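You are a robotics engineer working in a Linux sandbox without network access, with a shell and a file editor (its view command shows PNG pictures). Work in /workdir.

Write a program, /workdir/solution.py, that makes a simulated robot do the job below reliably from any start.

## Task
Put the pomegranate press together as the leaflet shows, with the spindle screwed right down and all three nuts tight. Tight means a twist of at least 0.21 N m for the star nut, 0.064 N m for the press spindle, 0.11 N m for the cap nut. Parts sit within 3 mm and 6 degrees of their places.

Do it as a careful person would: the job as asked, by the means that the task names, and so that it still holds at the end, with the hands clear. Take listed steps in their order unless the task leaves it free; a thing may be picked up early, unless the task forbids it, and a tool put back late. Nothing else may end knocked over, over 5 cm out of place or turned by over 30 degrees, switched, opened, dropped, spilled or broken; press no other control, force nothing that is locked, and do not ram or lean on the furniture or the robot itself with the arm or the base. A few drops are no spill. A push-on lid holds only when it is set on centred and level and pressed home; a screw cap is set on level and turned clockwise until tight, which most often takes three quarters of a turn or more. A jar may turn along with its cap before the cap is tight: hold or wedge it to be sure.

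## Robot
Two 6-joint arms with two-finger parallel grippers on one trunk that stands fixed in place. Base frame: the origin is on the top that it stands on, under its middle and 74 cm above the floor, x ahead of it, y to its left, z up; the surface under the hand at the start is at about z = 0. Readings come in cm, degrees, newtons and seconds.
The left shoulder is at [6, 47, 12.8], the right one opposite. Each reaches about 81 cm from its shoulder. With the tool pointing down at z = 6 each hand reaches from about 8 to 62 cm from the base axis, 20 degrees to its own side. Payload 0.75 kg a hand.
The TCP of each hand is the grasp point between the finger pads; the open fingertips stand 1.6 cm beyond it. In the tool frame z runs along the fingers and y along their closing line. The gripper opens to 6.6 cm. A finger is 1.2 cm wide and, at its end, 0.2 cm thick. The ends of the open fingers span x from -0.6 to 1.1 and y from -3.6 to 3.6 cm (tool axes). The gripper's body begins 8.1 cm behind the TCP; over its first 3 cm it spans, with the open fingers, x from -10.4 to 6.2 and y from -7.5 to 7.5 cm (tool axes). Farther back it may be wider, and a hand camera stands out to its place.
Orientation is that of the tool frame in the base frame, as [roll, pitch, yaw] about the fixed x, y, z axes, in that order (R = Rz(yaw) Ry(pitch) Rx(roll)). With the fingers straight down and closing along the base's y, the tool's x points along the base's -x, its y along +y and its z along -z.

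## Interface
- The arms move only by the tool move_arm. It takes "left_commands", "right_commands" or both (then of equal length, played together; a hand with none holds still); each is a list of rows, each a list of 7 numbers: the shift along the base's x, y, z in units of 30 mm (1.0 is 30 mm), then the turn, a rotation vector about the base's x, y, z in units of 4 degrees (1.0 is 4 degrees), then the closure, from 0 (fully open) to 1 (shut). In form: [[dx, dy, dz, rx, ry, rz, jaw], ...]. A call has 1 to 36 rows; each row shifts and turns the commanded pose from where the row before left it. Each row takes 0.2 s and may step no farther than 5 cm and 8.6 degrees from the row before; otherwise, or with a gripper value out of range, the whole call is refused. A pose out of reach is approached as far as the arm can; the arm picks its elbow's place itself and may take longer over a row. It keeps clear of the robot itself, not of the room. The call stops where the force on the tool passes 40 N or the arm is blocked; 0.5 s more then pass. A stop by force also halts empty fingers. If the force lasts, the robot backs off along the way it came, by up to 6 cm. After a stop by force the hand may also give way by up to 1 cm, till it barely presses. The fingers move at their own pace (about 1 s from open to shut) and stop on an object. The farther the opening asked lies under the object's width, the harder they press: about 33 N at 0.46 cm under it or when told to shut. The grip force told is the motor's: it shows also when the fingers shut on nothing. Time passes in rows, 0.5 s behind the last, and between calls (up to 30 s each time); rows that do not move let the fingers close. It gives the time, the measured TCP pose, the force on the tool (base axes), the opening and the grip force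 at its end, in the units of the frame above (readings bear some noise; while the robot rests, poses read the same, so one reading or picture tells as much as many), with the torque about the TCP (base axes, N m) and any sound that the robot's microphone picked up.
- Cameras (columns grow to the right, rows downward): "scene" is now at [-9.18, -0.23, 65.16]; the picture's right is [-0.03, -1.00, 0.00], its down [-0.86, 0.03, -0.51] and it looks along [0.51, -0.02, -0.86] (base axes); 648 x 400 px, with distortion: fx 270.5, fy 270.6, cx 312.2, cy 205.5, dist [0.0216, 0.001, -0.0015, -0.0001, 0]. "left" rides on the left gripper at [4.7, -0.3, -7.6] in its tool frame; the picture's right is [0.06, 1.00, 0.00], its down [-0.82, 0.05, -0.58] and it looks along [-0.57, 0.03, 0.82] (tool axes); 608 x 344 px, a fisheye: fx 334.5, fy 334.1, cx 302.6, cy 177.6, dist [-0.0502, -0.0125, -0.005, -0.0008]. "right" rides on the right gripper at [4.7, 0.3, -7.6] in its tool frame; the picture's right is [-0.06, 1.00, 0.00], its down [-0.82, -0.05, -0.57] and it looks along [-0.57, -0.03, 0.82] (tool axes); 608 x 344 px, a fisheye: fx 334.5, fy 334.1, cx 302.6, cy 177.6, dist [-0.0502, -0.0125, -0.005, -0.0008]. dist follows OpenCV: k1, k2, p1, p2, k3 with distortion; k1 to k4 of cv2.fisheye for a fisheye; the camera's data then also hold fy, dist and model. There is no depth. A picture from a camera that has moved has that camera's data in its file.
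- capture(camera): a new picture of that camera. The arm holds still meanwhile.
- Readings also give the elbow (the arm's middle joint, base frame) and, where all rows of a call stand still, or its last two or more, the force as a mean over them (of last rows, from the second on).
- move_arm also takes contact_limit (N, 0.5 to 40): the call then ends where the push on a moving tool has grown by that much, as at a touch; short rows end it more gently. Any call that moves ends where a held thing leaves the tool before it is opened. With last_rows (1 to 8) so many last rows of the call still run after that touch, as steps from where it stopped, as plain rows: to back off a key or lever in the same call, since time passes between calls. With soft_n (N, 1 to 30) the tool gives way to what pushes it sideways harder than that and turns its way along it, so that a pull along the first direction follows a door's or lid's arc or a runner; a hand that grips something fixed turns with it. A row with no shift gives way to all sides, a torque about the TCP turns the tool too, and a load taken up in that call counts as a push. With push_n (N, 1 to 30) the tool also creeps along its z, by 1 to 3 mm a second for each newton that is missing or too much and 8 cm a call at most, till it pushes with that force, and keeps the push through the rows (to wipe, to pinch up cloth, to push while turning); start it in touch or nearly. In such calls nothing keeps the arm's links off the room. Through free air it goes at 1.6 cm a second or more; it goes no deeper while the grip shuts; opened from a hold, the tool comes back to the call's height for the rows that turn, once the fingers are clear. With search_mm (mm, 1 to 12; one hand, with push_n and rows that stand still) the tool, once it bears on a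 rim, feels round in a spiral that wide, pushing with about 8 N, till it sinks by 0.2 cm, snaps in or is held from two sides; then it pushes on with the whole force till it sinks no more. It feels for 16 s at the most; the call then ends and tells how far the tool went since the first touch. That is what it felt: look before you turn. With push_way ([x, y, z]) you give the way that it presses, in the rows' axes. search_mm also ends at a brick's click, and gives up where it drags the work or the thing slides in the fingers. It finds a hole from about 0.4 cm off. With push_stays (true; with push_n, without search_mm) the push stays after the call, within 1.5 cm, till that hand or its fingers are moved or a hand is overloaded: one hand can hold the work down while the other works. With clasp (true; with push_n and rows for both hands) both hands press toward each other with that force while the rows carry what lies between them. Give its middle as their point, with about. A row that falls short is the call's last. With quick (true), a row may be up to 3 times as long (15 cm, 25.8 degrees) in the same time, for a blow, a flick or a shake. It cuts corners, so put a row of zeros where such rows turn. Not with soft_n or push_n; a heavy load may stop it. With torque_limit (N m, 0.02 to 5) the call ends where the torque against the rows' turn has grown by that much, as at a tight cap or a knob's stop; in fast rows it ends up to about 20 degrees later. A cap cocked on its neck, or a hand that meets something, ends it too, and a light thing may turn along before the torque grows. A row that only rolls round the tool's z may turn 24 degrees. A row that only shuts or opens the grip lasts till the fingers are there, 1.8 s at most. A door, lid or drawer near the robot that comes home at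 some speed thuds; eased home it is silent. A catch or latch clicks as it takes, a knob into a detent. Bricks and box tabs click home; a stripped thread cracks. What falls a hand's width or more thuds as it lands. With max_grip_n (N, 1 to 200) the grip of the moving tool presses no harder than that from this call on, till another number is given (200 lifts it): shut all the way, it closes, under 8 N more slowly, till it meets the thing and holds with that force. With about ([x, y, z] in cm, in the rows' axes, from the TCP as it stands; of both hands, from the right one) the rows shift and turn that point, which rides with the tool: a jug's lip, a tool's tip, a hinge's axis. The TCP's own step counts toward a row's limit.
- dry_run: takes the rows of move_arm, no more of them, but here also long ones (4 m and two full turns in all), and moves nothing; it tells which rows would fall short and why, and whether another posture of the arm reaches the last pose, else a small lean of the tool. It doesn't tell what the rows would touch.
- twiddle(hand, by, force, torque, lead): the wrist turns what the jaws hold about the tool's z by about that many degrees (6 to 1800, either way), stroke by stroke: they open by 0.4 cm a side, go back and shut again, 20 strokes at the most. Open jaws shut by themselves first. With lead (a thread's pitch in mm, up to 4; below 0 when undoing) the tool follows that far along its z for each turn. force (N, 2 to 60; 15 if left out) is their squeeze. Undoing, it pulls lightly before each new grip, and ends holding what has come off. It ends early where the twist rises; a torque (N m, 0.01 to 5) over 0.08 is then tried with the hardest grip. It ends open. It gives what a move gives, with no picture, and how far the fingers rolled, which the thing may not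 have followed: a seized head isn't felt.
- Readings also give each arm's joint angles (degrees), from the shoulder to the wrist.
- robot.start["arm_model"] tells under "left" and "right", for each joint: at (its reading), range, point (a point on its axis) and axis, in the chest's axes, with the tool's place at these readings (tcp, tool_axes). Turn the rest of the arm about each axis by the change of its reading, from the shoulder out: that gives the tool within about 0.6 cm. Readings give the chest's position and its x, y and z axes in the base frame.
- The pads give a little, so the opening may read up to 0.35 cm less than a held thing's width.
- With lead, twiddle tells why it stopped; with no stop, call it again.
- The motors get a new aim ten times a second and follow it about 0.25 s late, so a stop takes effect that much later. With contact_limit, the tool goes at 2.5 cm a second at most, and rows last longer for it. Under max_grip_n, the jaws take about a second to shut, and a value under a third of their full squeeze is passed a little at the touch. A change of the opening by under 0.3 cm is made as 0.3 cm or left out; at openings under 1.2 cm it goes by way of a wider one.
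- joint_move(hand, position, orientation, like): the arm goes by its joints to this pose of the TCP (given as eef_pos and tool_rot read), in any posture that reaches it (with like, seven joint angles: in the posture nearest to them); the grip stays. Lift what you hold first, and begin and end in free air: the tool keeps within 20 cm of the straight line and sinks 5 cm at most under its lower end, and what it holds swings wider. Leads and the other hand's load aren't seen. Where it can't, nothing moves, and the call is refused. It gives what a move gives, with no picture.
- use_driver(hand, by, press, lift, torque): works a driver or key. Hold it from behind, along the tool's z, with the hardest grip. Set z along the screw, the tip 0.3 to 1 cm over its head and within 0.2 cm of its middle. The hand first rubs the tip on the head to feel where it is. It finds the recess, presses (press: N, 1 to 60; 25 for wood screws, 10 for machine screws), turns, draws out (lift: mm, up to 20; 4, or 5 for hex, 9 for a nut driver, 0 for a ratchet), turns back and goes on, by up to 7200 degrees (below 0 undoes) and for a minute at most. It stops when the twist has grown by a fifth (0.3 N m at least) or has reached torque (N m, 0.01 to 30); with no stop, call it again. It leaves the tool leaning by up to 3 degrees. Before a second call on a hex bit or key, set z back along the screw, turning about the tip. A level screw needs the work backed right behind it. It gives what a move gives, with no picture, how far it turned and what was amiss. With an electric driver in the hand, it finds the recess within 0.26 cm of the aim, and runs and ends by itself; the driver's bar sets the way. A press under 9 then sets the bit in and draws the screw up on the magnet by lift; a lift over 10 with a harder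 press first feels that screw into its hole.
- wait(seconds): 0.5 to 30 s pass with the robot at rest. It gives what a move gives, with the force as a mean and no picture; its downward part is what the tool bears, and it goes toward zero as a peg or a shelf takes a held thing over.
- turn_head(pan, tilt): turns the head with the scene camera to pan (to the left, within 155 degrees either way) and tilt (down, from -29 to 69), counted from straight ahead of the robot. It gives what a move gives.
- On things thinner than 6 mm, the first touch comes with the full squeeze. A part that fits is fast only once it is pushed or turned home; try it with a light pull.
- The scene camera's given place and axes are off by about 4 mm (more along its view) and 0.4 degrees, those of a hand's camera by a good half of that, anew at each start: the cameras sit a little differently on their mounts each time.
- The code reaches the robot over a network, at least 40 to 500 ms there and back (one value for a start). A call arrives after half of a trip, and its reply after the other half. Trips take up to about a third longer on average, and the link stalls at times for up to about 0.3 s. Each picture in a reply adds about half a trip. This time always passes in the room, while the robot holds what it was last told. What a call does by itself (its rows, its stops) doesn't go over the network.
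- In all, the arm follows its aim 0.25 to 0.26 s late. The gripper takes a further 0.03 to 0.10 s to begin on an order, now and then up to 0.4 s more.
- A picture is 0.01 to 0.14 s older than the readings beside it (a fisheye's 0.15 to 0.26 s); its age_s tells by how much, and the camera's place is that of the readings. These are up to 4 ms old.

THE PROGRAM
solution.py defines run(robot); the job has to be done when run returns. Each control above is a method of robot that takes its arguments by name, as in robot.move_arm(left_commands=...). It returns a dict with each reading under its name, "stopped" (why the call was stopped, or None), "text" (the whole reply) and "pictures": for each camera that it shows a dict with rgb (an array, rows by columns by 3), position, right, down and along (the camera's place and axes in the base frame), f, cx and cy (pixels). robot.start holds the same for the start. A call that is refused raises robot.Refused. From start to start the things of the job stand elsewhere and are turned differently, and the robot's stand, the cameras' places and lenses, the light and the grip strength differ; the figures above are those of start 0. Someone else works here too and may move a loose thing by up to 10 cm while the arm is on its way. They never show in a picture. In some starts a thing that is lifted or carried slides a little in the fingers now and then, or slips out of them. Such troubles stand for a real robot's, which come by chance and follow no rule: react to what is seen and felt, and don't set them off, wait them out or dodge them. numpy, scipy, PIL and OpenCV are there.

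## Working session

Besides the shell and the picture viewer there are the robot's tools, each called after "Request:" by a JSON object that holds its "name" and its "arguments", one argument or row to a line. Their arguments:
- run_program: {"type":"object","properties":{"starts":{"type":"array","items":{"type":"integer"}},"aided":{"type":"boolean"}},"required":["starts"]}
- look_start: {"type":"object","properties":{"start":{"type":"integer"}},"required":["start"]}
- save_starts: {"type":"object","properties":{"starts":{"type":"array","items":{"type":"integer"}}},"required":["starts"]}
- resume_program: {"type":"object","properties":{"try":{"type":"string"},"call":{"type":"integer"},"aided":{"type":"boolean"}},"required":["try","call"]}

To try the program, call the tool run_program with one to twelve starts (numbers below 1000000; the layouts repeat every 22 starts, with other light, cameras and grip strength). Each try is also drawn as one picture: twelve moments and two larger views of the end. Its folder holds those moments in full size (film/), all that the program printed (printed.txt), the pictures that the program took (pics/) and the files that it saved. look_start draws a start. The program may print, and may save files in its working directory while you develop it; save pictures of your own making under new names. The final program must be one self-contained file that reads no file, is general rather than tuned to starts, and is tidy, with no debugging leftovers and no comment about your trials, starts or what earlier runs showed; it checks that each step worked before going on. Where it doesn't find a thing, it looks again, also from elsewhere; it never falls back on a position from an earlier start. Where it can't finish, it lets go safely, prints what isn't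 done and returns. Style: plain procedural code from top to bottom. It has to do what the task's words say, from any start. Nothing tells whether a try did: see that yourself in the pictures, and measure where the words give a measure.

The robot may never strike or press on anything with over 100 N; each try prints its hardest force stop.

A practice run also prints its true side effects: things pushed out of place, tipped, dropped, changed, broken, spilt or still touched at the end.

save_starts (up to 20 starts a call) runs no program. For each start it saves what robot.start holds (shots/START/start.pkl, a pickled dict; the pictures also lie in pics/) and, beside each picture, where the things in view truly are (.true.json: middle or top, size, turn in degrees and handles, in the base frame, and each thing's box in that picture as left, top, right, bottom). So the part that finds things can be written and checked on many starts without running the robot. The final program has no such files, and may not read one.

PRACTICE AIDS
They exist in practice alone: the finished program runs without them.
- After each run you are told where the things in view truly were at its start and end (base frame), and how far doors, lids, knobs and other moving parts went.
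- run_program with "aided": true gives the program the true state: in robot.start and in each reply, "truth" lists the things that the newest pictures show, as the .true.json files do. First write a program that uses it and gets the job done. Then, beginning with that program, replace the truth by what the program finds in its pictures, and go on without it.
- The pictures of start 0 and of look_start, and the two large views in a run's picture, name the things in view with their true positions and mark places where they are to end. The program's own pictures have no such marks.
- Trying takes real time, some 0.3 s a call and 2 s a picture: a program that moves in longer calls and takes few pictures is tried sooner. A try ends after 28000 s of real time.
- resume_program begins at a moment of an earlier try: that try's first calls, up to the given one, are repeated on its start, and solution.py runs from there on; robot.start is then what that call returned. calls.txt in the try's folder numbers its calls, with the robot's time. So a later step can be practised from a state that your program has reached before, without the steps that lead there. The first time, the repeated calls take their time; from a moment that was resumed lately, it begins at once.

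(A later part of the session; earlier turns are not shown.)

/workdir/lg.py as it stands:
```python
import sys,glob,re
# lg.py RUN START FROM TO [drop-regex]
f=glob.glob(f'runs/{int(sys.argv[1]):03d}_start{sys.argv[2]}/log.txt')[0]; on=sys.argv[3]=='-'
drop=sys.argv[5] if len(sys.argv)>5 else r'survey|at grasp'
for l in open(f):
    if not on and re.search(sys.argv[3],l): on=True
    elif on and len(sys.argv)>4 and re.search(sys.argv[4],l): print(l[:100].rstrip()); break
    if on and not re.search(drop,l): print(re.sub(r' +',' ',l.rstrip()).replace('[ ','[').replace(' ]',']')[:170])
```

```bash
cd /workdir; cat src/g_move.py; cat src/x_tail.py; cat e17.py
```

```text
from f_room import *
# ---------------------------------------------------------------- moving the arms

FULL_GAP = 6.6
JOINT_PLAY = np.array([0.1, 1.0, 0.4, 0.13, 0.18, 0.16])
BEARS_WEIGHT = np.array([0, 1, 1, 0, 0, 0])
MISS_WEIGHTS = np.array([1, 1, 0.3, 0.02, 0.02, 0.1])


class Trouble(Exception):
    """A step did not work; the job goes on by trying it afresh."""


def new_arm(start, side):
    T = read_pose(start, side)
    return Record(side=side, q=inverse(side, T, np.inf), hand=frame(T), aim=T, aim_known=False,
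                  jaw=0.0, gap=start[side + "_finger_gap"], load=None, load_gap=0.0,
                  errors=np.zeros(12), mount=inv(T) @ camera_pose(start["pictures"][side]), calibrated=False,
                  sag=np.array([0, 0.8, 0.3, 0, 0, 0]), play=JOINT_PLAY.copy())


def is_keyed(thing):
    return thing.kind in ("pan", "bar")


def may_lie_askew(thing):
    return thing.kind not in ("spindle", "washer")


def turn_on_seat(thing):
    turn = yaw_of(inv(thing.holder.T) @ world(thing))
    return round(turn / thing.spec.turn) * thing.spec.turn if is_keyed(thing) else turn


def is_over_seat(thing):
    return norm((inv(thing.holder.T) @ world(thing))[:2, 3] - thing.seat[:2]) < 0.8


def put_on_seat(thing):
    thing.T, thing.parent = raised(flat(*thing.seat, turn_on_seat(thing)), thing.spec.slack), thing.holder


def command(job, name, **arguments):
    """Calls the robot and takes over its readings."""
    try:
        job.reply = getattr(job.robot, name)(**arguments)
    except job.robot.Refused as refusal:
        raise Trouble(f"{name} was refused: {refusal}")
    for side, arm in job.arms.items():
        arm.q = inverse(side, read_pose(job.reply, side), np.inf)
        arm.gap = job.reply[side + "_finger_gap"]
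        arm.hand.T = hand_pose(arm)
    for arm in job.arms.values():
        if arm.load is not None and (arm.gap < 0.5 * arm.load_gap or "left the tool" in (job.reply["stopped"] or "")):
            raise lose_load(arm)
    return job.reply


def lose_load(arm):
    """A part that slips out over its seat is looked for there first."""
    thing, arm.load = arm.load, None
    if is_over_seat(thing):
        put_on_seat(thing)
    else:
        thing.T, thing.parent, thing.seen = flat(*world(thing)[:2, 3]), None, False
        thing.fallen = may_lie_askew(thing)
    lose_aim(arm)
    return Trouble(f"the {thing.name} slipped out of the fingers")


def lose_aim(arm):
    """The robot has chosen its commanded pose itself; it lies near the pose that was reached."""
    arm.aim, arm.aim_known = forward(arm.side, arm.q - np.maximum(arm.sag - arm.play, 0) * BEARS_WEIGHT), False


def regain_aim(job, arm):
    """Gives the arm a known commanded pose again, with its elbow clearly bent upward. Only in free air."""
    bend = max(20 - arm.q[2], 0) * np.array([0, -0.5, 1, 0, -0.5, 0])
    q = np.clip(arm.q + bend - arm.sag * BEARS_WEIGHT, JOINT_LOW, JOINT_HIGH)
    aim, like = forward(arm.side, q), np.array(job.reply[arm.side + "_joint angles"], float)
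    angles, like[[1, 3, 5]] = Rotation.from_matrix(aim[:3, :3]).as_euler("xyz", degrees=True), q[[1, 2, 4]]
    try:
        command(job, "joint_move", hand=arm.side, position=aim[:3, 3].tolist(), orientation=angles.tolist(),
                like=like.tolist())
    except Trouble:
        return
    arm.aim, arm.aim_known, arm.sag = aim, True, arm.sag * BEARS_WEIGHT


def play(job, arm, rows, **options):
    """False if the robot stopped or fell short."""
    for k in range(0, len(rows), 36):
        reply = command(job, "move_arm", **{arm.side + "_commands": rows[k:k + 36]}, **options)
        if reply["stopped"] or "short" in reply["text"]:
            lose_aim(arm)
            return False
    return True


def send(job, arm, poses, **options):
    """Plays these commanded poses."""
    rows = []
    for T in poses:
        shift, turn = (T - arm.aim)[:3, 3], rotvec(T @ inv(arm.aim))
        parts = int(max(norm(shift) / 4.8, norm(turn) / 8.3)) + 1
        rows += [[*map(float, np.r_[shift / 3, turn / 4] / parts), float(arm.jaw)]] * parts
        arm.aim = T
    return play(job, arm, rows, **options)


def roll(job, arm, degrees, **options):
    """Turns the tool about its own axis. Above zero screws in."""
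    count = int(abs(degrees) / (23 if arm.aim_known else 8.3)) + 1
    row = [0.0, 0.0, 0.0, *map(float, arm.aim[:3, 2] * degrees / count / 4), float(arm.jaw)]
    arm.aim = arm.aim @ spin(degrees)
    return play(job, arm, [row] * count, **options)


def follow(job, arm, path, free=True, **options):
    """Drives through the motor angles, aiming beyond them by what each joint's friction holds back."""
    ways = [np.zeros(6)]
    for step in np.diff([arm.q] + path, axis=0):
        ways.append(np.clip(ways[-1] + step / 0.04, -1, 1))
    aims = [q - arm.sag + way * arm.play for q, way in zip([arm.q] + path, [ways[1], *ways[1:]])]
    aims += [aims[-1]] * 2 + [path[-1] - arm.sag] * free
    done = send(job, arm, [forward(arm.side, q) for q in aims], **options)
    if done and free:
        surprise = (arm.q - path[-1]) * (np.abs(ways[-1]) == 1)
        arm.sag += surprise * np.maximum(0.6 * BEARS_WEIGHT, 0.1 if arm.aim_known else 0.5)
        arm.play -= surprise * ways[-1] * (0.05 + 0.15 * BEARS_WEIGHT)
        arm.play = np.clip(arm.play, 0.4 * JOINT_PLAY, 2.5 * JOINT_PLAY)
    return done


def relax(job, arm):
    """Aims at the middle of the joints' play, so that the arm neither presses nor creeps."""
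    send(job, arm, [forward(arm.side, arm.q - arm.sag)])


def miss(arm, goal, point=(0, 0, 0), q=None):
    now = true_pose(arm, arm.q if q is None else q)
    return np.r_[apply(goal, point) - apply(now, point), rotvec(goal @ inv(now))]


def fine_step(arm, goal, point):
    """The turns of the shoulder and the wrist that bring a point of the tool to its place nearby.

    The friction of the waist and the elbow would throw the point sideways, so they rest."""
    fine, step = [1, 3, 4, 5], np.zeros(6)
    for _ in range(2):
        error = miss(arm, goal, point, arm.q + step)
        J = np.array([error - miss(arm, goal, point, arm.q + step + np.eye(6)[j] * 0.1) for j in fine]) / 0.1
        step[fine] += np.linalg.lstsq(J.T * MISS_WEIGHTS[:, None], error * MISS_WEIGHTS, rcond=0.02)[0]
    return step


def settle(job, arm, goal, point=(0, 0, 0), tolerance=0.05):
    """Brings a point of the tool to its place."""
    for attempt in range(7):
        error = miss(arm, goal, point)
        if norm(error * MISS_WEIGHTS) < tolerance * max(1, 0.35 * attempt):
            return True
        if norm(error[:2]) > 0.3 or abs(error[2]) > 0.6 or norm(error[3:5]) > 0.8:
            q = motor_angles(arm, goal)
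        else:
            step = fine_step(arm, goal, point)
            q = arm.q + np.clip(step, -1, 1) * (np.abs(step) > (0, 0.1, 0, 0.05, 0.05, 0.15))
        if q is None or not follow(job, arm, [q]):
            break
    return False


def slide(job, arm, goal, step=1.0, **options):
    """A straight move of the tool."""
    path = line_path(arm, hand_pose(arm), goal, step)
    if path is None:
        raise Trouble("a straight move is out of reach")
    return follow(job, arm, path, **options)


def travel(job, arm, goal):
    """A move through free air, round whatever is in the way."""
    for _ in range(3):
        room = surroundings(job, arm)
        drifted = not arm.aim_known or norm(arm.sag * (1 - BEARS_WEIGHT)) > 0.3
        if drifted and clearance(room, hand_pose(arm)) > 2.0:
            regain_aim(job, arm)
        margins = (1.8, 0.9) if arm.calibrated else (3.5, 2.5)
        path = plan(arm, room, goal, margins[0]) or plan(arm, room, goal, margins[1])
        if path is None:
            break
        if follow(job, arm, path):
            return
    raise Trouble("no free way to a pose")


def approach(job, arm, goal):
    """A straight move where that is free, else one round what is in the way."""
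    room, path = surroundings(job, arm), line_path(arm, hand_pose(arm), goal)
    if path is not None and all(clearance(room, true_pose(arm, q)) > 0.4 for q in path):
        follow(job, arm, path)
    else:
        travel(job, arm, goal)


def rise(job, arm, height):
    """Lifts the tool straight up, as far as it reaches."""
    goal = raised(hand_pose(arm), height)
    while line_path(arm, hand_pose(arm), goal) is None and miss(arm, goal)[2] > 0.5:
        goal = raised(goal, -0.3)
    for _ in range(3):
        slide(job, arm, goal, 0.6)
        if miss(arm, goal)[2] < 0.4:
            break


def park(job, arm):
    sign = np.sign(SHOULDER[arm.side][1])
    goal = tool_pose((27, 54 * sign, 27), 18 * sign)
    if norm(miss(arm, goal)[:3]) > 3:
        travel(job, arm, goal)


def set_gap(job, arm, gap, force=200):
    if gap == FULL_GAP and arm.jaw == 0:
        return
    arm.jaw = float(np.clip(1 - gap / FULL_GAP, 0, 1))
    for _ in range(4):
        before = arm.gap
        send(job, arm, [arm.aim] * 2, max_grip_n=force)
        if abs(arm.gap - gap) < 0.12 or abs(arm.gap - before) < 0.03:
            break
import pickle, os, sys, time, numpy as np
np.set_printoptions(precision=2,suppress=True,linewidth=250)
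np.set_printoptions(legacy='1.25')
NAMES={'press base':'base','juice cup':'cup','seed catcher':'catcher','juice pan':'pan','drain disc':'disc','press basket':'basket','press plunger':'plunger','spacer tube':'tube','crossbar':'bar','washer':'washer','star nut':'star','press spindle':'spindle','hand grip':'grip','cap nut':'cap'}
def truth_pose(o):
    k=NAMES[o['name']]; c=np.array(o['centre']); T=flat(*c,o['yaw'])@pose(R=rot((o['tilt'],0,0)))
    return T@pose((0,{'base':3.4,'pan':1.58}.get(k,0),-o['size'][2]/2))
def truth_things(truth):
    out={}
    for o in truth or []:
        if o['name'] in NAMES:
            k=NAMES[o['name']]; n=k
            if k in('tube','washer','star'): n=k+(' 2' if k+' 1' in out else ' 1')
            out[n]=truth_pose(o)
    return out
class Spy:
    "records calls and pictures"
    def __init__(s,robot): s.r=robot; s.start=robot.start; s.Refused=robot.Refused; s.log=[]; s.n=0; s.last=robot.start; s.truth=robot.start.get('truth'); s.known=truth_things(s.truth); s.job=None; os.makedirs('shots',exist_ok=True)
    def __getattr__(s,name):
        def call(**kw):
            if s.last.get('time',0)>CAP[0]: raise SystemError('dev time cap')
            r=getattr(s.r,name)(**kw)
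            if 'time' in r and 'left_eef_pos' in r: s.last=r
            for c,p in (r.get('pictures') or {}).items():
                s.truth=r.get('truth'); s.known.update(truth_things(s.truth)); p=dict(p); p['rgb']=cv2.imencode('.jpg',p['rgb'],[1,97,cv2.IMWRITE_JPEG_SAMPLING_FACTOR,0x111111])[1]
                pickle.dump(dict(cam=c,pic=p,truth=r.get('truth'),call=len(s.log)+1,job=frozen(s.job),state={k:v for k,v in s.last.items() if k not in('pictures','text','truth')}),open(f'shots/{s.n:03d}.pkl','wb')); s.n+=1; SHOT[0]=s.n-1
            s.log.append((name,kw,{k:v for k,v in r.items() if k not in('pictures','truth')}))
            extra=[l for l in r.get('text','').split('\n') if any(w in l for w in ('sound','heard','thud','crack','click'))] if name!='capture' else []
            if (r.get('stopped') and 'torque_limit' not in kw) or extra: print('  !!',len(s.log),name,r.get('stopped'),extra)
            return r
        return call
    def save(s,**extra): pickle.dump(dict(log=s.log,**extra),open('data.pkl','wb'))
SHOT=[0]; CAP=[3100]
def debug_trouble(job,th=None):
    if th is None: return
    B=job.robot.known.get('base'); n=len(job.robot.log); open(f'state_t{n}.pkl','wb').write(frozen(job))
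    print('  ? call',n,'shot',SHOT[0],'t',job.reply.get('time'),'est',world(th)[:3,3],[(P[:3,3].round(1).tolist(),round(tilt_of(P))) for m,P in job.robot.known.items() if m.split()[0]==th.kind])
def frozen(job):
    if job is None: return None
    r,rep=job.robot,job.reply; job.robot=None; job.reply={k:v for k,v in rep.items() if k not in('pictures','truth')}
    for t in job.things.values(): t.shape=None
    b=pickle.dumps(job); job.robot,job.reply=r,rep
    for t in job.things.values(): t.shape=SHAPES[t.kind]
    return b
def thaw(b,robot=None):
    job=pickle.loads(b); job.robot=robot; vars(job).setdefault('wall',68.); vars(job).setdefault('wood',{c:np.array([4.9,.23,.35]) for c in('scene','left','right')})
    for t in job.things.values():
        t.shape=SHAPES[t.kind]
        vars(t).setdefault('failed',[]); vars(t).setdefault('hemmed_in',0.); vars(t).setdefault('fallen',False); vars(t).setdefault('measured',False); t.holder=job.things['base']
        if hasattr(t,'spec'): t.spec=PARTS.get('lying '*t.lying+t.kind,PARTS[t.kind]); t.hover=t.depth+(2.8 if is_keyed(t) else 1.8); vars(t).setdefault('held_match',1.)
    if robot is not None: robot.job=job
    return job
def mark(job,name):
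    open(f'state_{name}.pkl','wb').write(frozen(job)); print(f'== {name} call {len(job.robot.log)} shot {SHOT[0]} t={job.reply.get("time")}',flush=True)
def restore(robot,run,name): return thaw(open(f'/workdir/runs/{run}/state_{name}.pkl','rb').read(),robot)

_search=search
def draw(view,bodies,solids,tag):
    if not view.lens.fisheye: return
    im=cv2.resize((255*(view.rgb[:,:,::-1]/255.)**.75).astype(np.uint8),None,fx=1.5,fy=1.5,interpolation=cv2.INTER_CUBIC) if not hasattr(view,'im') else view.im
    for b in bodies:
        e=visible_edges(view,b,list(bodies)+list(solids))
        if not len(e.index): continue
        find_edges(e,2); w=edge_errors(e,1.0)[2]
        for p,ww in zip(e.pixels,w): cv2.circle(im,tuple(np.round(((p+.5)*1.5-.5)*16).astype(int)),16,(0,255,0) if ww>.15 else (255,0,255),-1,cv2.LINE_AA,4)
    if not hasattr(view,'im'): view.no=SHOT[0]; view.tag=''
    view.im=im; view.tag+=tag+' '; o=im[::-1,::-1].copy(); cv2.putText(o,f'{view.no} {view.tag}',(4,16),0,.6,(0,255,255),1)
    os.makedirs('fits',exist_ok=True); cv2.imwrite(f'fits/{view.no:03d}.jpg',o,[1,85])
def search(view,body,bodies,solids,*a,**k):
    m=_search(view,body,bodies,solids,*a,**k); draw(view,bodies,solids,f"{getattr(bodies[0],'name','')} {m:.2f}"); return m
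def nearest_true(job,th):
    T=truth_things(job.robot.truth); B=job.robot.known.get('base'); est=inv(job.things['base'].T)@world(th)
    c=[inv(B)@P for n,P in T.items() if n.split()[0]==th.kind and B is not None]
    return (min(c,key=lambda P:norm(P[:3,3]-est[:3,3])) if c else None),est
def truly(job,th):
    P,est=nearest_true(job,th); B=job.robot.known.get('base')
    return '' if P is None else f'| true {P[:3,3]} tilt {tilt_of(P):.0f} yaw {yaw_of(P):.0f} base {as_six(B)[[0,1,5]].round(1)}'
def debug_truth(job,arm):
    th=arm.load; P,est=nearest_true(job,th)
    if P is not None:
        mid=(0,0,th.shape.corners[:,2].max()/2)
        print('  est-true (mid)',apply(est,mid)-apply(P,mid),'tilt',round(tilt_of(est),1),round(tilt_of(P),1),'yaw',round(wrap(2*(yaw_of(est)-yaw_of(P)))/2,1) if is_keyed(th) else '')
_new_job=new_job; _run=run
def new_job(robot):
    job=_new_job(robot)
    if isinstance(robot,Spy): robot.job=job
    return job
def logged(f,robot):
    "runs f with prints going to log.txt; only a digest is printed"
    import io,contextlib,traceback
    robot=Spy(robot)
    with open('log.txt','w',buffering=1) as out, contextlib.redirect_stdout(out):
        try: f(robot)
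        except Exception: print('CRASH',traceback.format_exc()[-900:])
    robot.save(); L=open('log.txt').read().split('\n'); last=[l for l in L if l.startswith('==')][-1:]
    print(last,[l[:70] for l in L if l.startswith(('Trouble','CRASH','Not','The'))][:8])
def run(robot): logged(_run,robot)
def exp(robot):
    job=restore(robot,'055_start417','t508'); job.reply=robot.start
    job.things['washer 2'].fallen=True
    free_hands(job); look_round(job)
    while not job.things['washer 2'].done:
        if not keep_trying(job,fit_next_part): break
        mark(job,[n for n in STEPS if job.things[n].done][-1])
def run(robot): logged(exp,robot)
```

```bash
cd /workdir; grep -E "^Trouble|^  \? |!!" runs/057_start434/log.txt | head -40; grep -E "^Trouble|^  \? |!!" runs/057_start428/log.txt | head -40; python lg.py 057 434 '== catcher' 'Trouble' | head -60
```

```text
  !! 278 move_arm stopped in row 9 (right hand): the held thing left the tool; the commanded pose is now the measured one []
Trouble: the pan slipped out of the fingers.
  ? call 278 shot 73 t 680.6 est [ 34.09 -11.32   6.1 ] [([33.8, -10.8, 18.5], 5)]
  !! 289 move_arm stopped in row 21 (right hand): the force on the tool passed its limit at 40 N (the readings are from after the stop); the commanded pose is now the measured one []
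Trouble: the pan is not on its seat.
  ? call 291 shot 78 t 719.6 est [ 33.79 -11.17   7.48] [([33.3, -11.1, 17.3], 21)]
Trouble: the pan is not to be found.
  ? call 375 shot 112 t 1073.3 est [ 33.79 -11.17   7.48] [([37.0, -12.6, 4.9], 20)]
Trouble: the pan is not where it was seen.
  ? call 392 shot 120 t 1150.8 est [ 40.71 -13.9   -0.  ] [([37.0, -12.6, 4.9], 20)]
Trouble: the pan is not where it was seen.
  ? call 419 shot 132 t 1248.0 est [ 38.95 -13.17   0.01] [([37.0, -12.6, 4.9], 20)]
Trouble: the pan is not to be found.
  ? call 500 shot 166 t 1540.4 est [ 38.95 -13.17   0.01] [([37.0, -12.6, 4.9], 20)]
Trouble: the pan is not where it was seen.
  ? call 514 shot 172 t 1604.6 est [ 38.32 -14.06   0.9 ] [([37.0, -12.6, 4.9], 20)]
Trouble: the pan is not where it was seen.
  ? call 524 shot 176 t 1646.4 est [ 39.89 -13.44   0.02] [([37.0, -12.6, 4.9], 20)]
Trouble: the pan is not where it was seen.
  ? call 549 shot 187 t 1774.1 est [ 38.46 -12.56   3.29] [([37.0, -12.6, 4.9], 20)]
Trouble: the pan is not to be found.
  ? call 631 shot 221 t 2146.0 est [ 38.46 -12.56   3.29] [([37.0, -12.6, 4.9], 20)]
Trouble: the cup is not where it was seen.
  ? call 42 shot 13 t 120.9 est [ 25.55 -41.12  -0.  ] [([25.3, -33.1, 0.0], 0)]
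  !! 264 move_arm stopped in row 6 (right hand): the held thing left the tool; the commanded pose is now the measured one []
Trouble: the basket slipped out of the fingers.
  ? call 264 shot 65 t 619.3 est [39.56 -2.3   0.  ] [([38.9, -2.3, 0.0], 0)]
Trouble: the tube 1 does not sit in the fingers as it should.
  ? call 360 shot 87 t 852.0 est [21.66 -2.26 20.56] [([21.4, -1.9, 18.8], 0), ([46.4, -34.5, 0.8], 0)]
Trouble: the tube 1 is not where it was seen.
  ? call 374 shot 90 t 891.3 est [ 46.76 -28.65   0.8 ] [([32.6, -22.2, -0.0], 0), ([46.4, -34.5, 0.8], 0)]
Trouble: the tube 1 is not where it was seen.
  ? call 379 shot 92 t 908.9 est [ 47.12 -30.44   0.81] [([32.6, -22.2, -0.0], 0), ([46.4, -34.5, 0.8], 0)]
Trouble: there is no room to take the tube 1.
  ? call 389 shot 96 t 938.3 est [ 56.72 -16.16   0.81] [([32.6, -22.2, -0.0], 0), ([46.4, -34.5, 0.8], 0)]
Trouble: there is no room to take the tube 1.
  ? call 391 shot 97 t 945.2 est [ 56.72 -16.16   0.81] [([32.6, -22.2, -0.0], 0), ([46.4, -34.5, 0.8], 0)]
Trouble: there is no room to take the tube 1.
  ? call 393 shot 98 t 952.0 est [ 56.72 -16.16   0.81] [([32.6, -22.2, -0.0], 0), ([46.4, -34.5, 0.8], 0)]
Trouble: there is no room to take the tube 1.
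  ? call 395 shot 99 t 958.7 est [ 56.72 -16.16   0.81] [([32.6, -22.2, -0.0], 0), ([46.4, -34.5, 0.8], 0)]
Trouble: there is no room to take the tube 1.
  ? call 397 shot 100 t 966.0 est [ 56.72 -16.16   0.81] [([32.6, -22.2, -0.0], 0), ([46.4, -34.5, 0.8], 0)]
Trouble: there is no room to take the tube 1.
  ? call 399 shot 101 t 973.2 est [ 56.72 -16.16   0.81] [([32.6, -22.2, -0.0], 0), ([46.4, -34.5, 0.8], 0)]
Trouble: there is no room to take the tube 1.
  ? call 401 shot 102 t 980.2 est [ 56.72 -16.16   0.81] [([32.6, -22.2, -0.0], 0), ([46.4, -34.5, 0.8], 0)]
== catcher call 112 shot 29 t=272.9
 grasp -0.8
 calibrated left [1.18 0.61 0.92 0.58 1.05] [0.67 -0.01 -0.09 -0.27 1.61 1.04 0.23 0.05 0.24 0.01 -0.04 -0.05]
 handover left 1.69 (0.24, array([17.5, -1.5]))
 look 0.49 0.9 [0.01 -0.02 -0.01] 0
 look 0.53 0.87 [-0.02 0.01 0.02] 0
 look 0.47 0.85 [0.02 0.01 0.01] 0
 gap 0.27 33.5
 held 0.48 102 [0.1 0.06 -0.59 0.58 -1.93 -3.8]
 look 0.35 0.73 [0.86 -0.12 -0.01] 0
 look 0.38 0.8 [-0.08 -0.16 0.13] 0
 look 0.3 0.52 [-0.01 0.01 0.01] 0
 gap 0.3 33.2
 held 0.3 102 [0.01 0.06 -0.03 2.48 -0.07 -0.95]
 line up 0.46 [0.4 0.06 1.08 1.94 -160.04 3.23]
 held 0.29 102 [-0. 0.01 0. 0.08 0.06 -0.05]
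 est-true (mid) [0. 0.05 0.05] tilt 0.5 0.0 yaw 0.8
 down 12.1 0.13 12.12 [-0. -0.07] [-0.2, -0.7, -1.0]
 held 0.3 18 [-0. -0. -0. -0.01 -0.07 0.05]
 threaded 0.3 [-0.8 -0.56] 1.2 | true [-0.01 -0. 18.33] tilt 1 yaw -1 base [33.5 -11. -88.]
 down 11.4 0 11.44 [0.08 0.] [6.1, 8.6, -0.3]
 held 0.28 18 [-0. 0. 0.01 -0.13 -0.09 0.21]
 threaded 0.28 [-1.34 -1.34] 0.1 | true [0.06 -0.01 17.63] tilt 1 yaw 0 base [33.5 -11. -88.]
 down 10.5 0.16 10.65 [0.01 -0.02] [-1.5, -2.9, -2.2]
 down 8.9 0 8.79 [-0.02 -0.02] [4.1, 7.8, -0.8]
 down 7.3 0 7.29 [0.03 -0.03] [0.2, 2.7, 1.0]
 down 5.7 0 5.91 [0.03 -0.03] [0.4, 2.1, 1.9]
 down 4.1 0 4.35 [0.12 -0.14] [0.4, 1.0, 2.2]
 down 2.5 0 2.8 [0.1 -0.15] [-2.0, 0.9, 3.2]
 down 0.9 0 1.17 [0.14 -0.07] [-1.1, 0.6, 2.3]
 down -0.3 0 0.47 [0.12 -0.15] [-6.1, -6.0, 16.8]
 down -0.3 0.22 0.51 [0.05 -0.24] [-7.2, -6.8, 15.0]
 down -0.3 0.33 0.53 [0.02 -0.27] [-3.4, -4.6, 11.3]
 down -0.3 0.45 0.47 [-0.08 -0.34] [-2.9, -3.8, 10.3]
 held 0.25 107 [0.22 0.01 -0.15 0.86 -1.04 -2.01]
 line up 0.46 [0.25 0.08 1.28 4.7 -161.09 3.92]
 held 0.29 18 [-0. 0.01 -0.09 -0.83 0.1 -0.03]
 est-true (mid) [-0.04 0.04 0.13] tilt 0.9 2.0 yaw 0.9
 down 12.1 0.13 12.32 [0.02 0.01] [0.2, -2.2, -0.9]
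 held 0.31 18 [0.01 -0.01 -0.04 0.02 -1.27 0.07]
 threaded 0.31 [-0.53 -0.52] 0.3 | true [0. -0.01 18.33] tilt 1 yaw 0 base [33.7 -10.8 -90.]
 held 0.3 18 [0.01 -0.01 -0.02 -0.17 -0.01 -0.07]
 line up 0.44 [0.28 0.08 1.42 4.56 -162.27 2.51]
 held 0.29 18 [0. 0. 0. -0.09 -0.02 -0.01]
 est-true (mid) [-0.1 0.03 0.15] tilt 0.1 1.0 yaw -0.1
 down 12.1 0.13 12.94 [-0.11 -0.08] [-0.8, -0.7, 8.2]
 held 0.3 18 [0.02 -0. -0.01 -0.27 -3.2 -0.13]
 line up 0.43 [0.26 0.08 1.44 4.82 -165.48 1.87]
 held 0.32 18 [0. -0.01 0. 0.2 -0.44 0.05]
 est-true (mid) [-0.04 0.07 0.13] tilt 0.1 0.0 yaw 0.2
 down 12.1 0.13 12.49 [0.02 0.1] [-2.0, -3.5, -2.1]
 held 0.3 18 [-0. -0. 0.01 0.04 -0.21 0.09]
 line up 0.42 [0.26 0.07 1.42 4.68 -166.14 2.22]
 held 0.31 18 [-0. 0. -0.01 0.06 0.07 -0.04]
 est-true (mid) [0.02 0.04 0.11] tilt 0.4 0.0 yaw -0.1
 down 12.1 0.13 12.1 [0.02 -0.02] [-3.4, -4.8, -3.4]
 held 0.35 18 [-0. -0. 0. -0.63 0.3 -0.42]
 threaded 0.35 [-0.87 -0.41] 2.3 | true [0. 0.11 18.36] tilt 2 yaw 0 base [33.7 -10.8 -90.]
 held 0.3 18 [0.01 0. -0. 0.16 -0.16 0.05]
 line up 0.44 [0.26 0.07 1.43 5.19 -165.9 1.56]
```

```bash
cd /workdir; cat src/h_look.py; grep -n "THREAD_END" src/e_parts.py | head -3; cat ed.py rp.py
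```

```text
from g_move import *
from scipy.optimize import least_squares
# ---------------------------------------------------------------- measuring with the hand cameras

FINGER_OUTLINE = np.array([(-3.3, 0.88, -7.2), (-0.1, 0, 1.66), (0.9, 0, 1.7), (0.85, 0.25, 1.62), (1.76, 2.15, -2.85),
                           (2.54, 2.0, -4.29), (2.54, 2.6, -4.29), (3.2, 3.0, -5.6), (2.0, 5.0, -8.1), (0, 3, -9.5)])
FINGER_EDGES = [((1.0, -0.009, 1.699), (-0.133, -0.02, 1.686), 6), ((-0.133, -0.02, 1.686), (-2.572, 0.661, -5), 24),
                ((0.881, 0.323, 1.5), (1.682, 2.027, -2.5), 20), ((2.559, 1.6, -4.332), (2.559, 2.2, -4.332), 4)]


def finger_shape(sign):
    shape = new_shape()
    for a, b, count in FINGER_EDGES:
        add_line(shape, np.multiply(a, (1, sign, 1)), np.multiply(b, (1, sign, 1)), count)
    return shape


def finger_mask(lens, mount, gap):
    mask = np.zeros(lens.size[::-1], np.uint8)
    outline = np.linspace(FINGER_OUTLINE, np.roll(FINGER_OUTLINE, -1, 0), 8, endpoint=False, axis=1).reshape(-1, 3)
    for sign in (-1, 1):
        pixels = project(lens, apply(inv(mount), (outline + (0, gap / 2, 0)) * (1, sign, 1)))
        cv2.fillPoly(mask, [np.round(pixels * 8).astype(np.int32)], 1, shift=3)
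    return cv2.dilate(mask, np.ones((5, 5), np.uint8)).astype(np.float32)


def hand_view(job, arm):
    picture = job.robot.capture(camera=arm.side)["pictures"][arm.side]
    view = make_view(picture, frame(hand_pose(arm) @ arm.mount), job.wood[arm.side])
    view.mask = finger_mask(view.lens, arm.mount, arm.gap)
    return view


def looking_at(arm, point, distance, azimuth, lean=0.0, bank=0.0):
    """The tool pose that shows the point between the fingers."""
    T = tool_pose((0, 0, 0), azimuth, lean) @ pose(R=rot((bank, 0, 0)))
    return shifted(T, point - apply(T @ arm.mount, (0, 0, distance)))


def bring_camera(job, arm, point, distance, like, lean_cost=0.25):
    """Travels to a free pose, turned much like the given one, from which the hand's camera shows the point."""
    room, across = surroundings(job, arm), unit(np.cross(point - SHOULDER[arm.side], UP))
    changes = itertools.product((0, -30, 30, -70, 70, -120, 120, 180), (0, 12, -12, 25, -25, 40), (0, 3, 7, 12))
    for turn, lean, farther in sorted(changes, key=lambda change: np.abs(change) @ (0.1, lean_cost, 0.7)):
        T = pose(R=rot(across * lean)) @ spin(turn) @ like
        T = shifted(T, point - apply(T @ arm.mount, (0, -1.5, distance + farther)))
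        looks_down = tilt_of(T @ arm.mount) > 115
        if looks_down and within_limits(motor_angles(arm, T), 2) and clearance(room, T, 2) > 2 and plan(arm, room, T):
            return travel(job, arm, T)
    raise Trouble("the camera can't be brought over a place")


def calibrate_mount(job, arm):
    """Finds where the camera really sits from the edges of the fingers at several openings."""
    camera = frame(arm.mount, (0.2, 0.2, 0.3, 0.17, 0.17, 0.17))
    sights = []
    for gap in (3.0, 4.8, FULL_GAP):
        set_gap(job, arm, gap)
        relax(job, arm)
        view = make_view(job.robot.capture(camera=arm.side)["pictures"][arm.side], camera)
        fingers = [frame(pose((0, sign * arm.gap / 2, 0)), shape=finger_shape(sign)) for sign in (-1, 1)]
        sights.append((view, fingers, []))
    fit(sights, (25, 14, 8, 4, 2))
    arm.mount = camera.T


def shift_scores(view, edges, reach):
    """For each shift of the edges in the picture, how well they then lie on edges that run the same way."""
    if not hasattr(view, "slopes"):
        clear = 1 if view.mask is None else 1 - view.mask[..., None]
        soft = 10 * view.light ** (0.5 / GAMMA)
        view.slopes = [cv2.Sobel(soft, -1, dx, 1 - dx) / 8 * clear for dx in (1, 0)]
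    gx, gy = (cv2.copyMakeBorder(g, *[reach] * 4, cv2.BORDER_CONSTANT) for g in view.slopes)
    some = slice(None, None, len(edges.pixels) // 130 + 1)
    scores = []
    for (x, y), (a, b) in zip(np.round(edges.pixels[some]).astype(int), edges.normals[some]):
        X, Y = (g[y:y + 2 * reach + 1, x:x + 2 * reach + 1] for g in (gx, gy))
        strength = np.maximum(norm(X * a + Y * b) - norm(X * b - Y * a), 0)
        scores.append(strength / (strength + 6))
    return blurred(np.mean(scores, 0), 1.2)


def search(view, body, bodies, solids, radius, turns=(0,)):
    """Moves the frame that carries the bodies to where their edges match best, and refines it. Gives the match."""
    start, camera = body.T, world(view.camera)
    guesses = []
    for turn in turns:
        body.T = start @ spin(turn)
        found = [visible_edges(view, other, bodies + solids) for other in bodies]
        edges = Record(pixels=np.vstack([e.pixels for e in found]), normals=np.vstack([e.normals for e in found]))
        if len(edges.pixels) < 10:
            continue
        middle = np.vstack([apply(world(e.body), e.points) for e in found]).mean(0)
        reach = int(min(radius * view.lens.f[0] / norm(middle - camera[:3, 3]), 60)) + 2
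        scores = shift_scores(view, edges, reach)
        rows, columns = np.nonzero(scores == cv2.dilate(scores, np.ones((5, 5))))
        for k in np.argsort(-scores[rows, columns])[:3]:
            pixel = pixels_of(view, middle) + (columns[k] - reach, rows[k] - reach)
            ray, sight = camera[:3, :3] @ pixel_rays(view.lens, pixel)[0], middle - camera[:3, 3]
            shift = ray * (sight[2] / ray[2] if unit(sight)[2] < -0.5 else norm(sight)) - sight
            above = np.eye(4) if body.parent is None else world(body.parent)
            guesses.append((scores[rows[k], columns[k]], inv(above) @ shifted(world(body), shift)))
    guesses.sort(key=lambda guess: -guess[0])
    best = 0.0, start, None
    for score, T in guesses[:4]:
        if score > 0.7 * guesses[0][0]:
            body.T = T
            fit([(view, bodies, solids)], (6, 3, 2))
            best = max(best, (agreement(view, bodies, solids), body.T, body.covariance), key=lambda found: found[0])
    _, body.T, body.covariance = best
    return best[0]


def best_of(choices):
    return max(choices, key=lambda choice: choice[0], default=(-9, None))


def solve_errors(arm, mark, first, sightings):
    """Finds joint offsets and gains, and a place of the mark, that explain the sightings. Gives their misfits."""

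    def misfits(x):
        arm.errors, mark.T = x[:12], first @ flat(x[12], x[13], 0, x[14])
        return np.array([weight @ as_six(inv(true_pose(arm, q) @ seen) @ mark.T) for q, seen, weight in sightings])

    spread = np.r_[2.5, 0.7, 0.7, 2.5, 2.5, 4, np.full(6, 0.8), 0.8, 0.8, 3]
    x = least_squares(lambda x: np.r_[misfits(x).ravel(), x / spread], np.zeros(15), loss="soft_l1", f_scale=1.5).x
    return norm(misfits(x))


def calibrate_arm(job, arm, mark, count):
    """Looks at a thing from well spread postures to learn how the tool's true pose differs from the read one."""
    set_gap(job, arm, FULL_GAP)
    room = surroundings(job, arm)
    large = mark.kind == "base"
    centre = apply(mark.T, (0, -2, 4) if large else (0, 0, 1))
    toward = bearing(centre - SHOULDER[arm.side])
    looks = itertools.product((26, 32) if large else (21, 26), range(-120, 121, 30), (-10, 10, 30, 45), (-12, 12))
    poses = [looking_at(arm, centre, distance, toward + azimuth, lean, bank) for distance, azimuth, lean, bank in looks]
    poses = [(motor_angles(arm, T), T) for T in poses]
    poses = [(q, T) for q, T in poses if within_limits(q, 4) and abs(q[3]) < 50 and clearance(room, T, 3) > 4]
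    sightings, visited, first = [], [arm.q], mark.T
    for _ in range(2 * count):
        if not poses or len(sightings) >= count:
            break
        spread = [min(norm((q - v) * (2, 2, 1, 2, 1, 0.5)) for v in visited) for q, _ in poses]
        q, T = poses.pop(int(np.argmax(spread)))
        try:
            travel(job, arm, T)
        except Trouble:
            continue
        visited.append(q)
        view = hand_view(job, arm)
        mark.T = flat(*mark.T[:2, 3], 0, yaw_of(mark.T))
        seen = frame(mark.T, (2, 2, 1, 3, 3, 6), shape=mark.shape)
        carried = [frame(thing.T, parent=seen, shape=thing.shape) for thing in with_parts(job, mark)[1:]]
        early = len(sightings) < 2
        if search(view, seen, [seen] + carried, [], 4.5 if early else 2, range(-12, 13, 4) if early else (-2, 2)) > 0.3:
            doubt = 2 * seen.covariance + np.diag(np.square([0.1, 0.1, 0.1, 0.25, 0.25, 0.35]))
            sightings.append((arm.q, inv(arm.hand.T) @ seen.T, np.linalg.cholesky(np.linalg.inv(doubt)).T))
            misfits = solve_errors(arm, mark, first, sightings)
    if len(sightings) < 3 or np.median(misfits) > 5:
        raise Trouble(f"the {mark.kind} was not seen well enough to calibrate the {arm.side} arm")
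    arm.calibrated = True
    print('  calibrated', arm.side, misfits, arm.errors)  #DBG
4:RODS, ROD_TOP, THREAD_END = (-6.8, 6.8), 19.0, 17.3
def edit(f,*pairs):
    if '.' not in f: f=f'/workdir/src/{f}.py'
    s=open(f).read()
    for a,b in pairs:
        assert a in s,a
        s=s.replace(a,b)
    open(f,'w').write(s)
import sys,pickle,glob
exec(open('/workdir/build.py').read().split("if __name__")[0])
exec(body(False)); exec(open('/workdir/src/x_tail.py').read())
def rdir(n): return glob.glob(f'/workdir/runs/{n:03d}_*' if isinstance(n,int) else f'/workdir/runs/{n[0]:03d}_start{n[1]}')[0]
def load(n): return pickle.load(open(rdir(n)+'/data.pkl','rb'))
def state(n,name): return thaw(open(rdir(n)+f'/state_{name}.pkl','rb').read())
def shot(n,i):
    "job (as it was when the picture was taken), view and record of a recorded picture"
    s=pickle.load(open(rdir(n)+f'/shots/{i:03d}.pkl','rb')); p=s['pic']; p['rgb']=cv2.imdecode(p['rgb'],1); job=thaw(s['job'])
    job.robot=Record(capture=lambda camera:{'pictures':{camera:p}},truth=s['truth'],known=truth_things(s['truth']))
    v=make_view(p,frame(shifted(camera_pose(p),job.head_shift)),job.wood["scene"]) if s['cam']=='scene' else hand_view(job,job.arms[s['cam']])
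    return job,v,s
from mt import mont
def over(view,bodies,solids=(),sc=1.5,crop=False,tag=''):
    im=cv2.resize((255*(view.rgb[:,:,::-1]/255.)**.75).astype(np.uint8),None,fx=sc,fy=sc,interpolation=cv2.INTER_CUBIC); P=[]
    for b in bodies:
        e=visible_edges(view,b,list(bodies)+list(solids))
        if not len(e.index): continue
        find_edges(e,2); w=edge_errors(e,1.0)[2]; P.append((e.pixels+.5)*sc-.5)
        for p,ww in zip(P[-1],w): cv2.circle(im,tuple(np.round(p*16).astype(int)),16,(0,255,0) if ww>.15 else (255,0,255),-1,cv2.LINE_AA,4)
    if crop and P:
        P=np.vstack(P); a=np.maximum(P.min(0)-25,0).astype(int); b=(P.max(0)+25).astype(int); im=im[a[1]:b[1],a[0]:b[0]]
    im=im[::-1,::-1].copy() if view.lens.fisheye else im
    cv2.putText(im,str(tag),(4,16),0,.6,(0,255,255),1); return im
def dimfit(sights,P,Sg,reaches=(4,3,2,2,1.5)):
    "bodies with .make(P) are rebuilt; frames with sigma are free"
    keys=list(Sg); P0=dict(P); free=[]
    for view,bodies,_ in sights:
        for f in chain(view.camera)+[g for b in bodies for g in chain(b)]:
            if f.sigma.any() and not any(f is g for g in free): free.append(f)
    allb={id(b):b for _,bs,os_ in sights for b in bs+os_ if hasattr(b,'make')}
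    sigma=np.r_[np.maximum(np.concatenate([f.sigma for f in free]),1e-5),[Sg[k] for k in keys]]
    for reach in reaches:
      for tol in reach*np.array([.6,.4]):
        made={}
        for b in allb.values():
            if b.make not in made: made[b.make]=[b.make(P)]+[b.make({**P,k:P[k]+.01}) for k in keys]
            b.shape=made[b.make][0]
        H=np.diag(sigma**-2.); pull=H@np.r_[np.concatenate([as_six(inv(f.prior)@f.T) for f in free]),[P[k]-P0[k] for k in keys]]
        for view,bodies,others in sights:
            for b in bodies:
                e=visible_edges(view,b,bodies+others)
                if not len(e.index): continue
                find_edges(e,reach); placed,err,w,g=edge_errors(e,tol); J=edge_jacobian(e,placed,g,free); K=np.zeros((len(err),len(keys)))
                if hasattr(b,'make'):
                    T=world(b); eye=apply(inv(T),world(view.camera)[:3,3])
                    for j,sh in enumerate(made[b.make][1:]): K[:,j]=(((edges_seen_from(sh,eye)[0][e.index]-e.points)@T[:3,:3].T)*g).sum(1)/.01
                J=np.c_[J,K]; W=J.T*w/tol**2; H+=W@J; pull+=W@err
        st=np.linalg.solve(H,-pull)
        for i,f in enumerate(free): f.T=f.T@from_six(st[6*i:6*i+6])
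        for j,k in enumerate(keys): P[k]+=st[6*len(free)+j]
    sd=np.sqrt(np.diag(np.linalg.inv(H)))[6*len(free):]
    print({k:f'{P[k]:.3f}~{s:.3f}' for k,s in zip(keys,sd)})
search=_search
def truly(*a): return ""
```

```bash
cd /workdir; cat runs/0{37,38,41,43,47,55,57}_start*/log.txt | grep "^Trouble" | sed -E 's/ [12]( |\.)/\1/' | sort | uniq -c | sort -rn
```

```text
     12 Trouble: the washer is not where it was seen.
     11 Trouble: the pan is not where it was seen.
     10 Trouble: there is no room to take the catcher.
     10 Trouble: the cup is not where it was seen.
      9 Trouble: the washer is not to be found.
      7 Trouble: there is no room to take the tube.
      7 Trouble: the star is not to be found.
      7 Trouble: the spindle is not to be found.
      7 Trouble: the pan slipped out of the fingers.
      6 Trouble: the washer does not sit in the fingers as it should.
      5 Trouble: the spindle is not where it was seen.
      5 Trouble: the grip slipped out of the fingers.
      5 Trouble: the fingers did not close on the washer.
      5 Trouble: the fingers did not close on the catcher.
      5 Trouble: the disc slipped out of the fingers.
      5 Trouble: the cup is not to be found.
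      5 Trouble: no free way to a pose.
      4 Trouble: there is no room to take the spindle.
      3 Trouble: the star is not where it was seen.
      3 Trouble: the pan is not to be found.
      3 Trouble: the grip does not go over the square.
      3 Trouble: the fingers did not close on the star.
      3 Trouble: the catcher is not where it was seen.
      2 Trouble: the tube is not where it was seen.
      2 Trouble: the spindle slipped out of the fingers.
      2 Trouble: the hand does not get to the grip.
      2 Trouble: the grip is not on its seat.
      2 Trouble: the basket slipped out of the fingers.
      1 Trouble: the washer slipped out of the fingers.
      1 Trouble: the washer is not on its seat.
      1 Trouble: the tube slipped out of the fingers.
      1 Trouble: the tube does not sit in the fingers as it should.
      1 Trouble: the star is not on its seat.
      1 Trouble: the star can't be taken that way.
      1 Trouble: the spindle can't be taken that way.
      1 Trouble: the plunger slipped out of the fingers.
      1 Trouble: the plunger does not sit in the fingers as it should.
      1 Trouble: the pan is not on its seat.
      1 Trouble: the pan does not go into its place.
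      1 Trouble: the grip is not where it was seen.
      1 Trouble: the fingers did not close on the spindle.
      1 Trouble: the fingers did not close on the plunger.
      1 Trouble: the disc is not where it was seen.
      1 Trouble: the disc is not on its seat.
      1 Trouble: the disc can't be taken that way.
      1 Trouble: the cup slipped out of the fingers.
      1 Trouble: the catcher is not on its seat.
      1 Trouble: the cap slipped out of the fingers.
      1 Trouble: the cap is not where it was seen.
      1 Trouble: the basket is not where it was seen.
      1 Trouble: the basket is not to be found.
      1 Trouble: the bar slipped out of the fingers.
      1 Trouble: the bar is not where it was seen.
```

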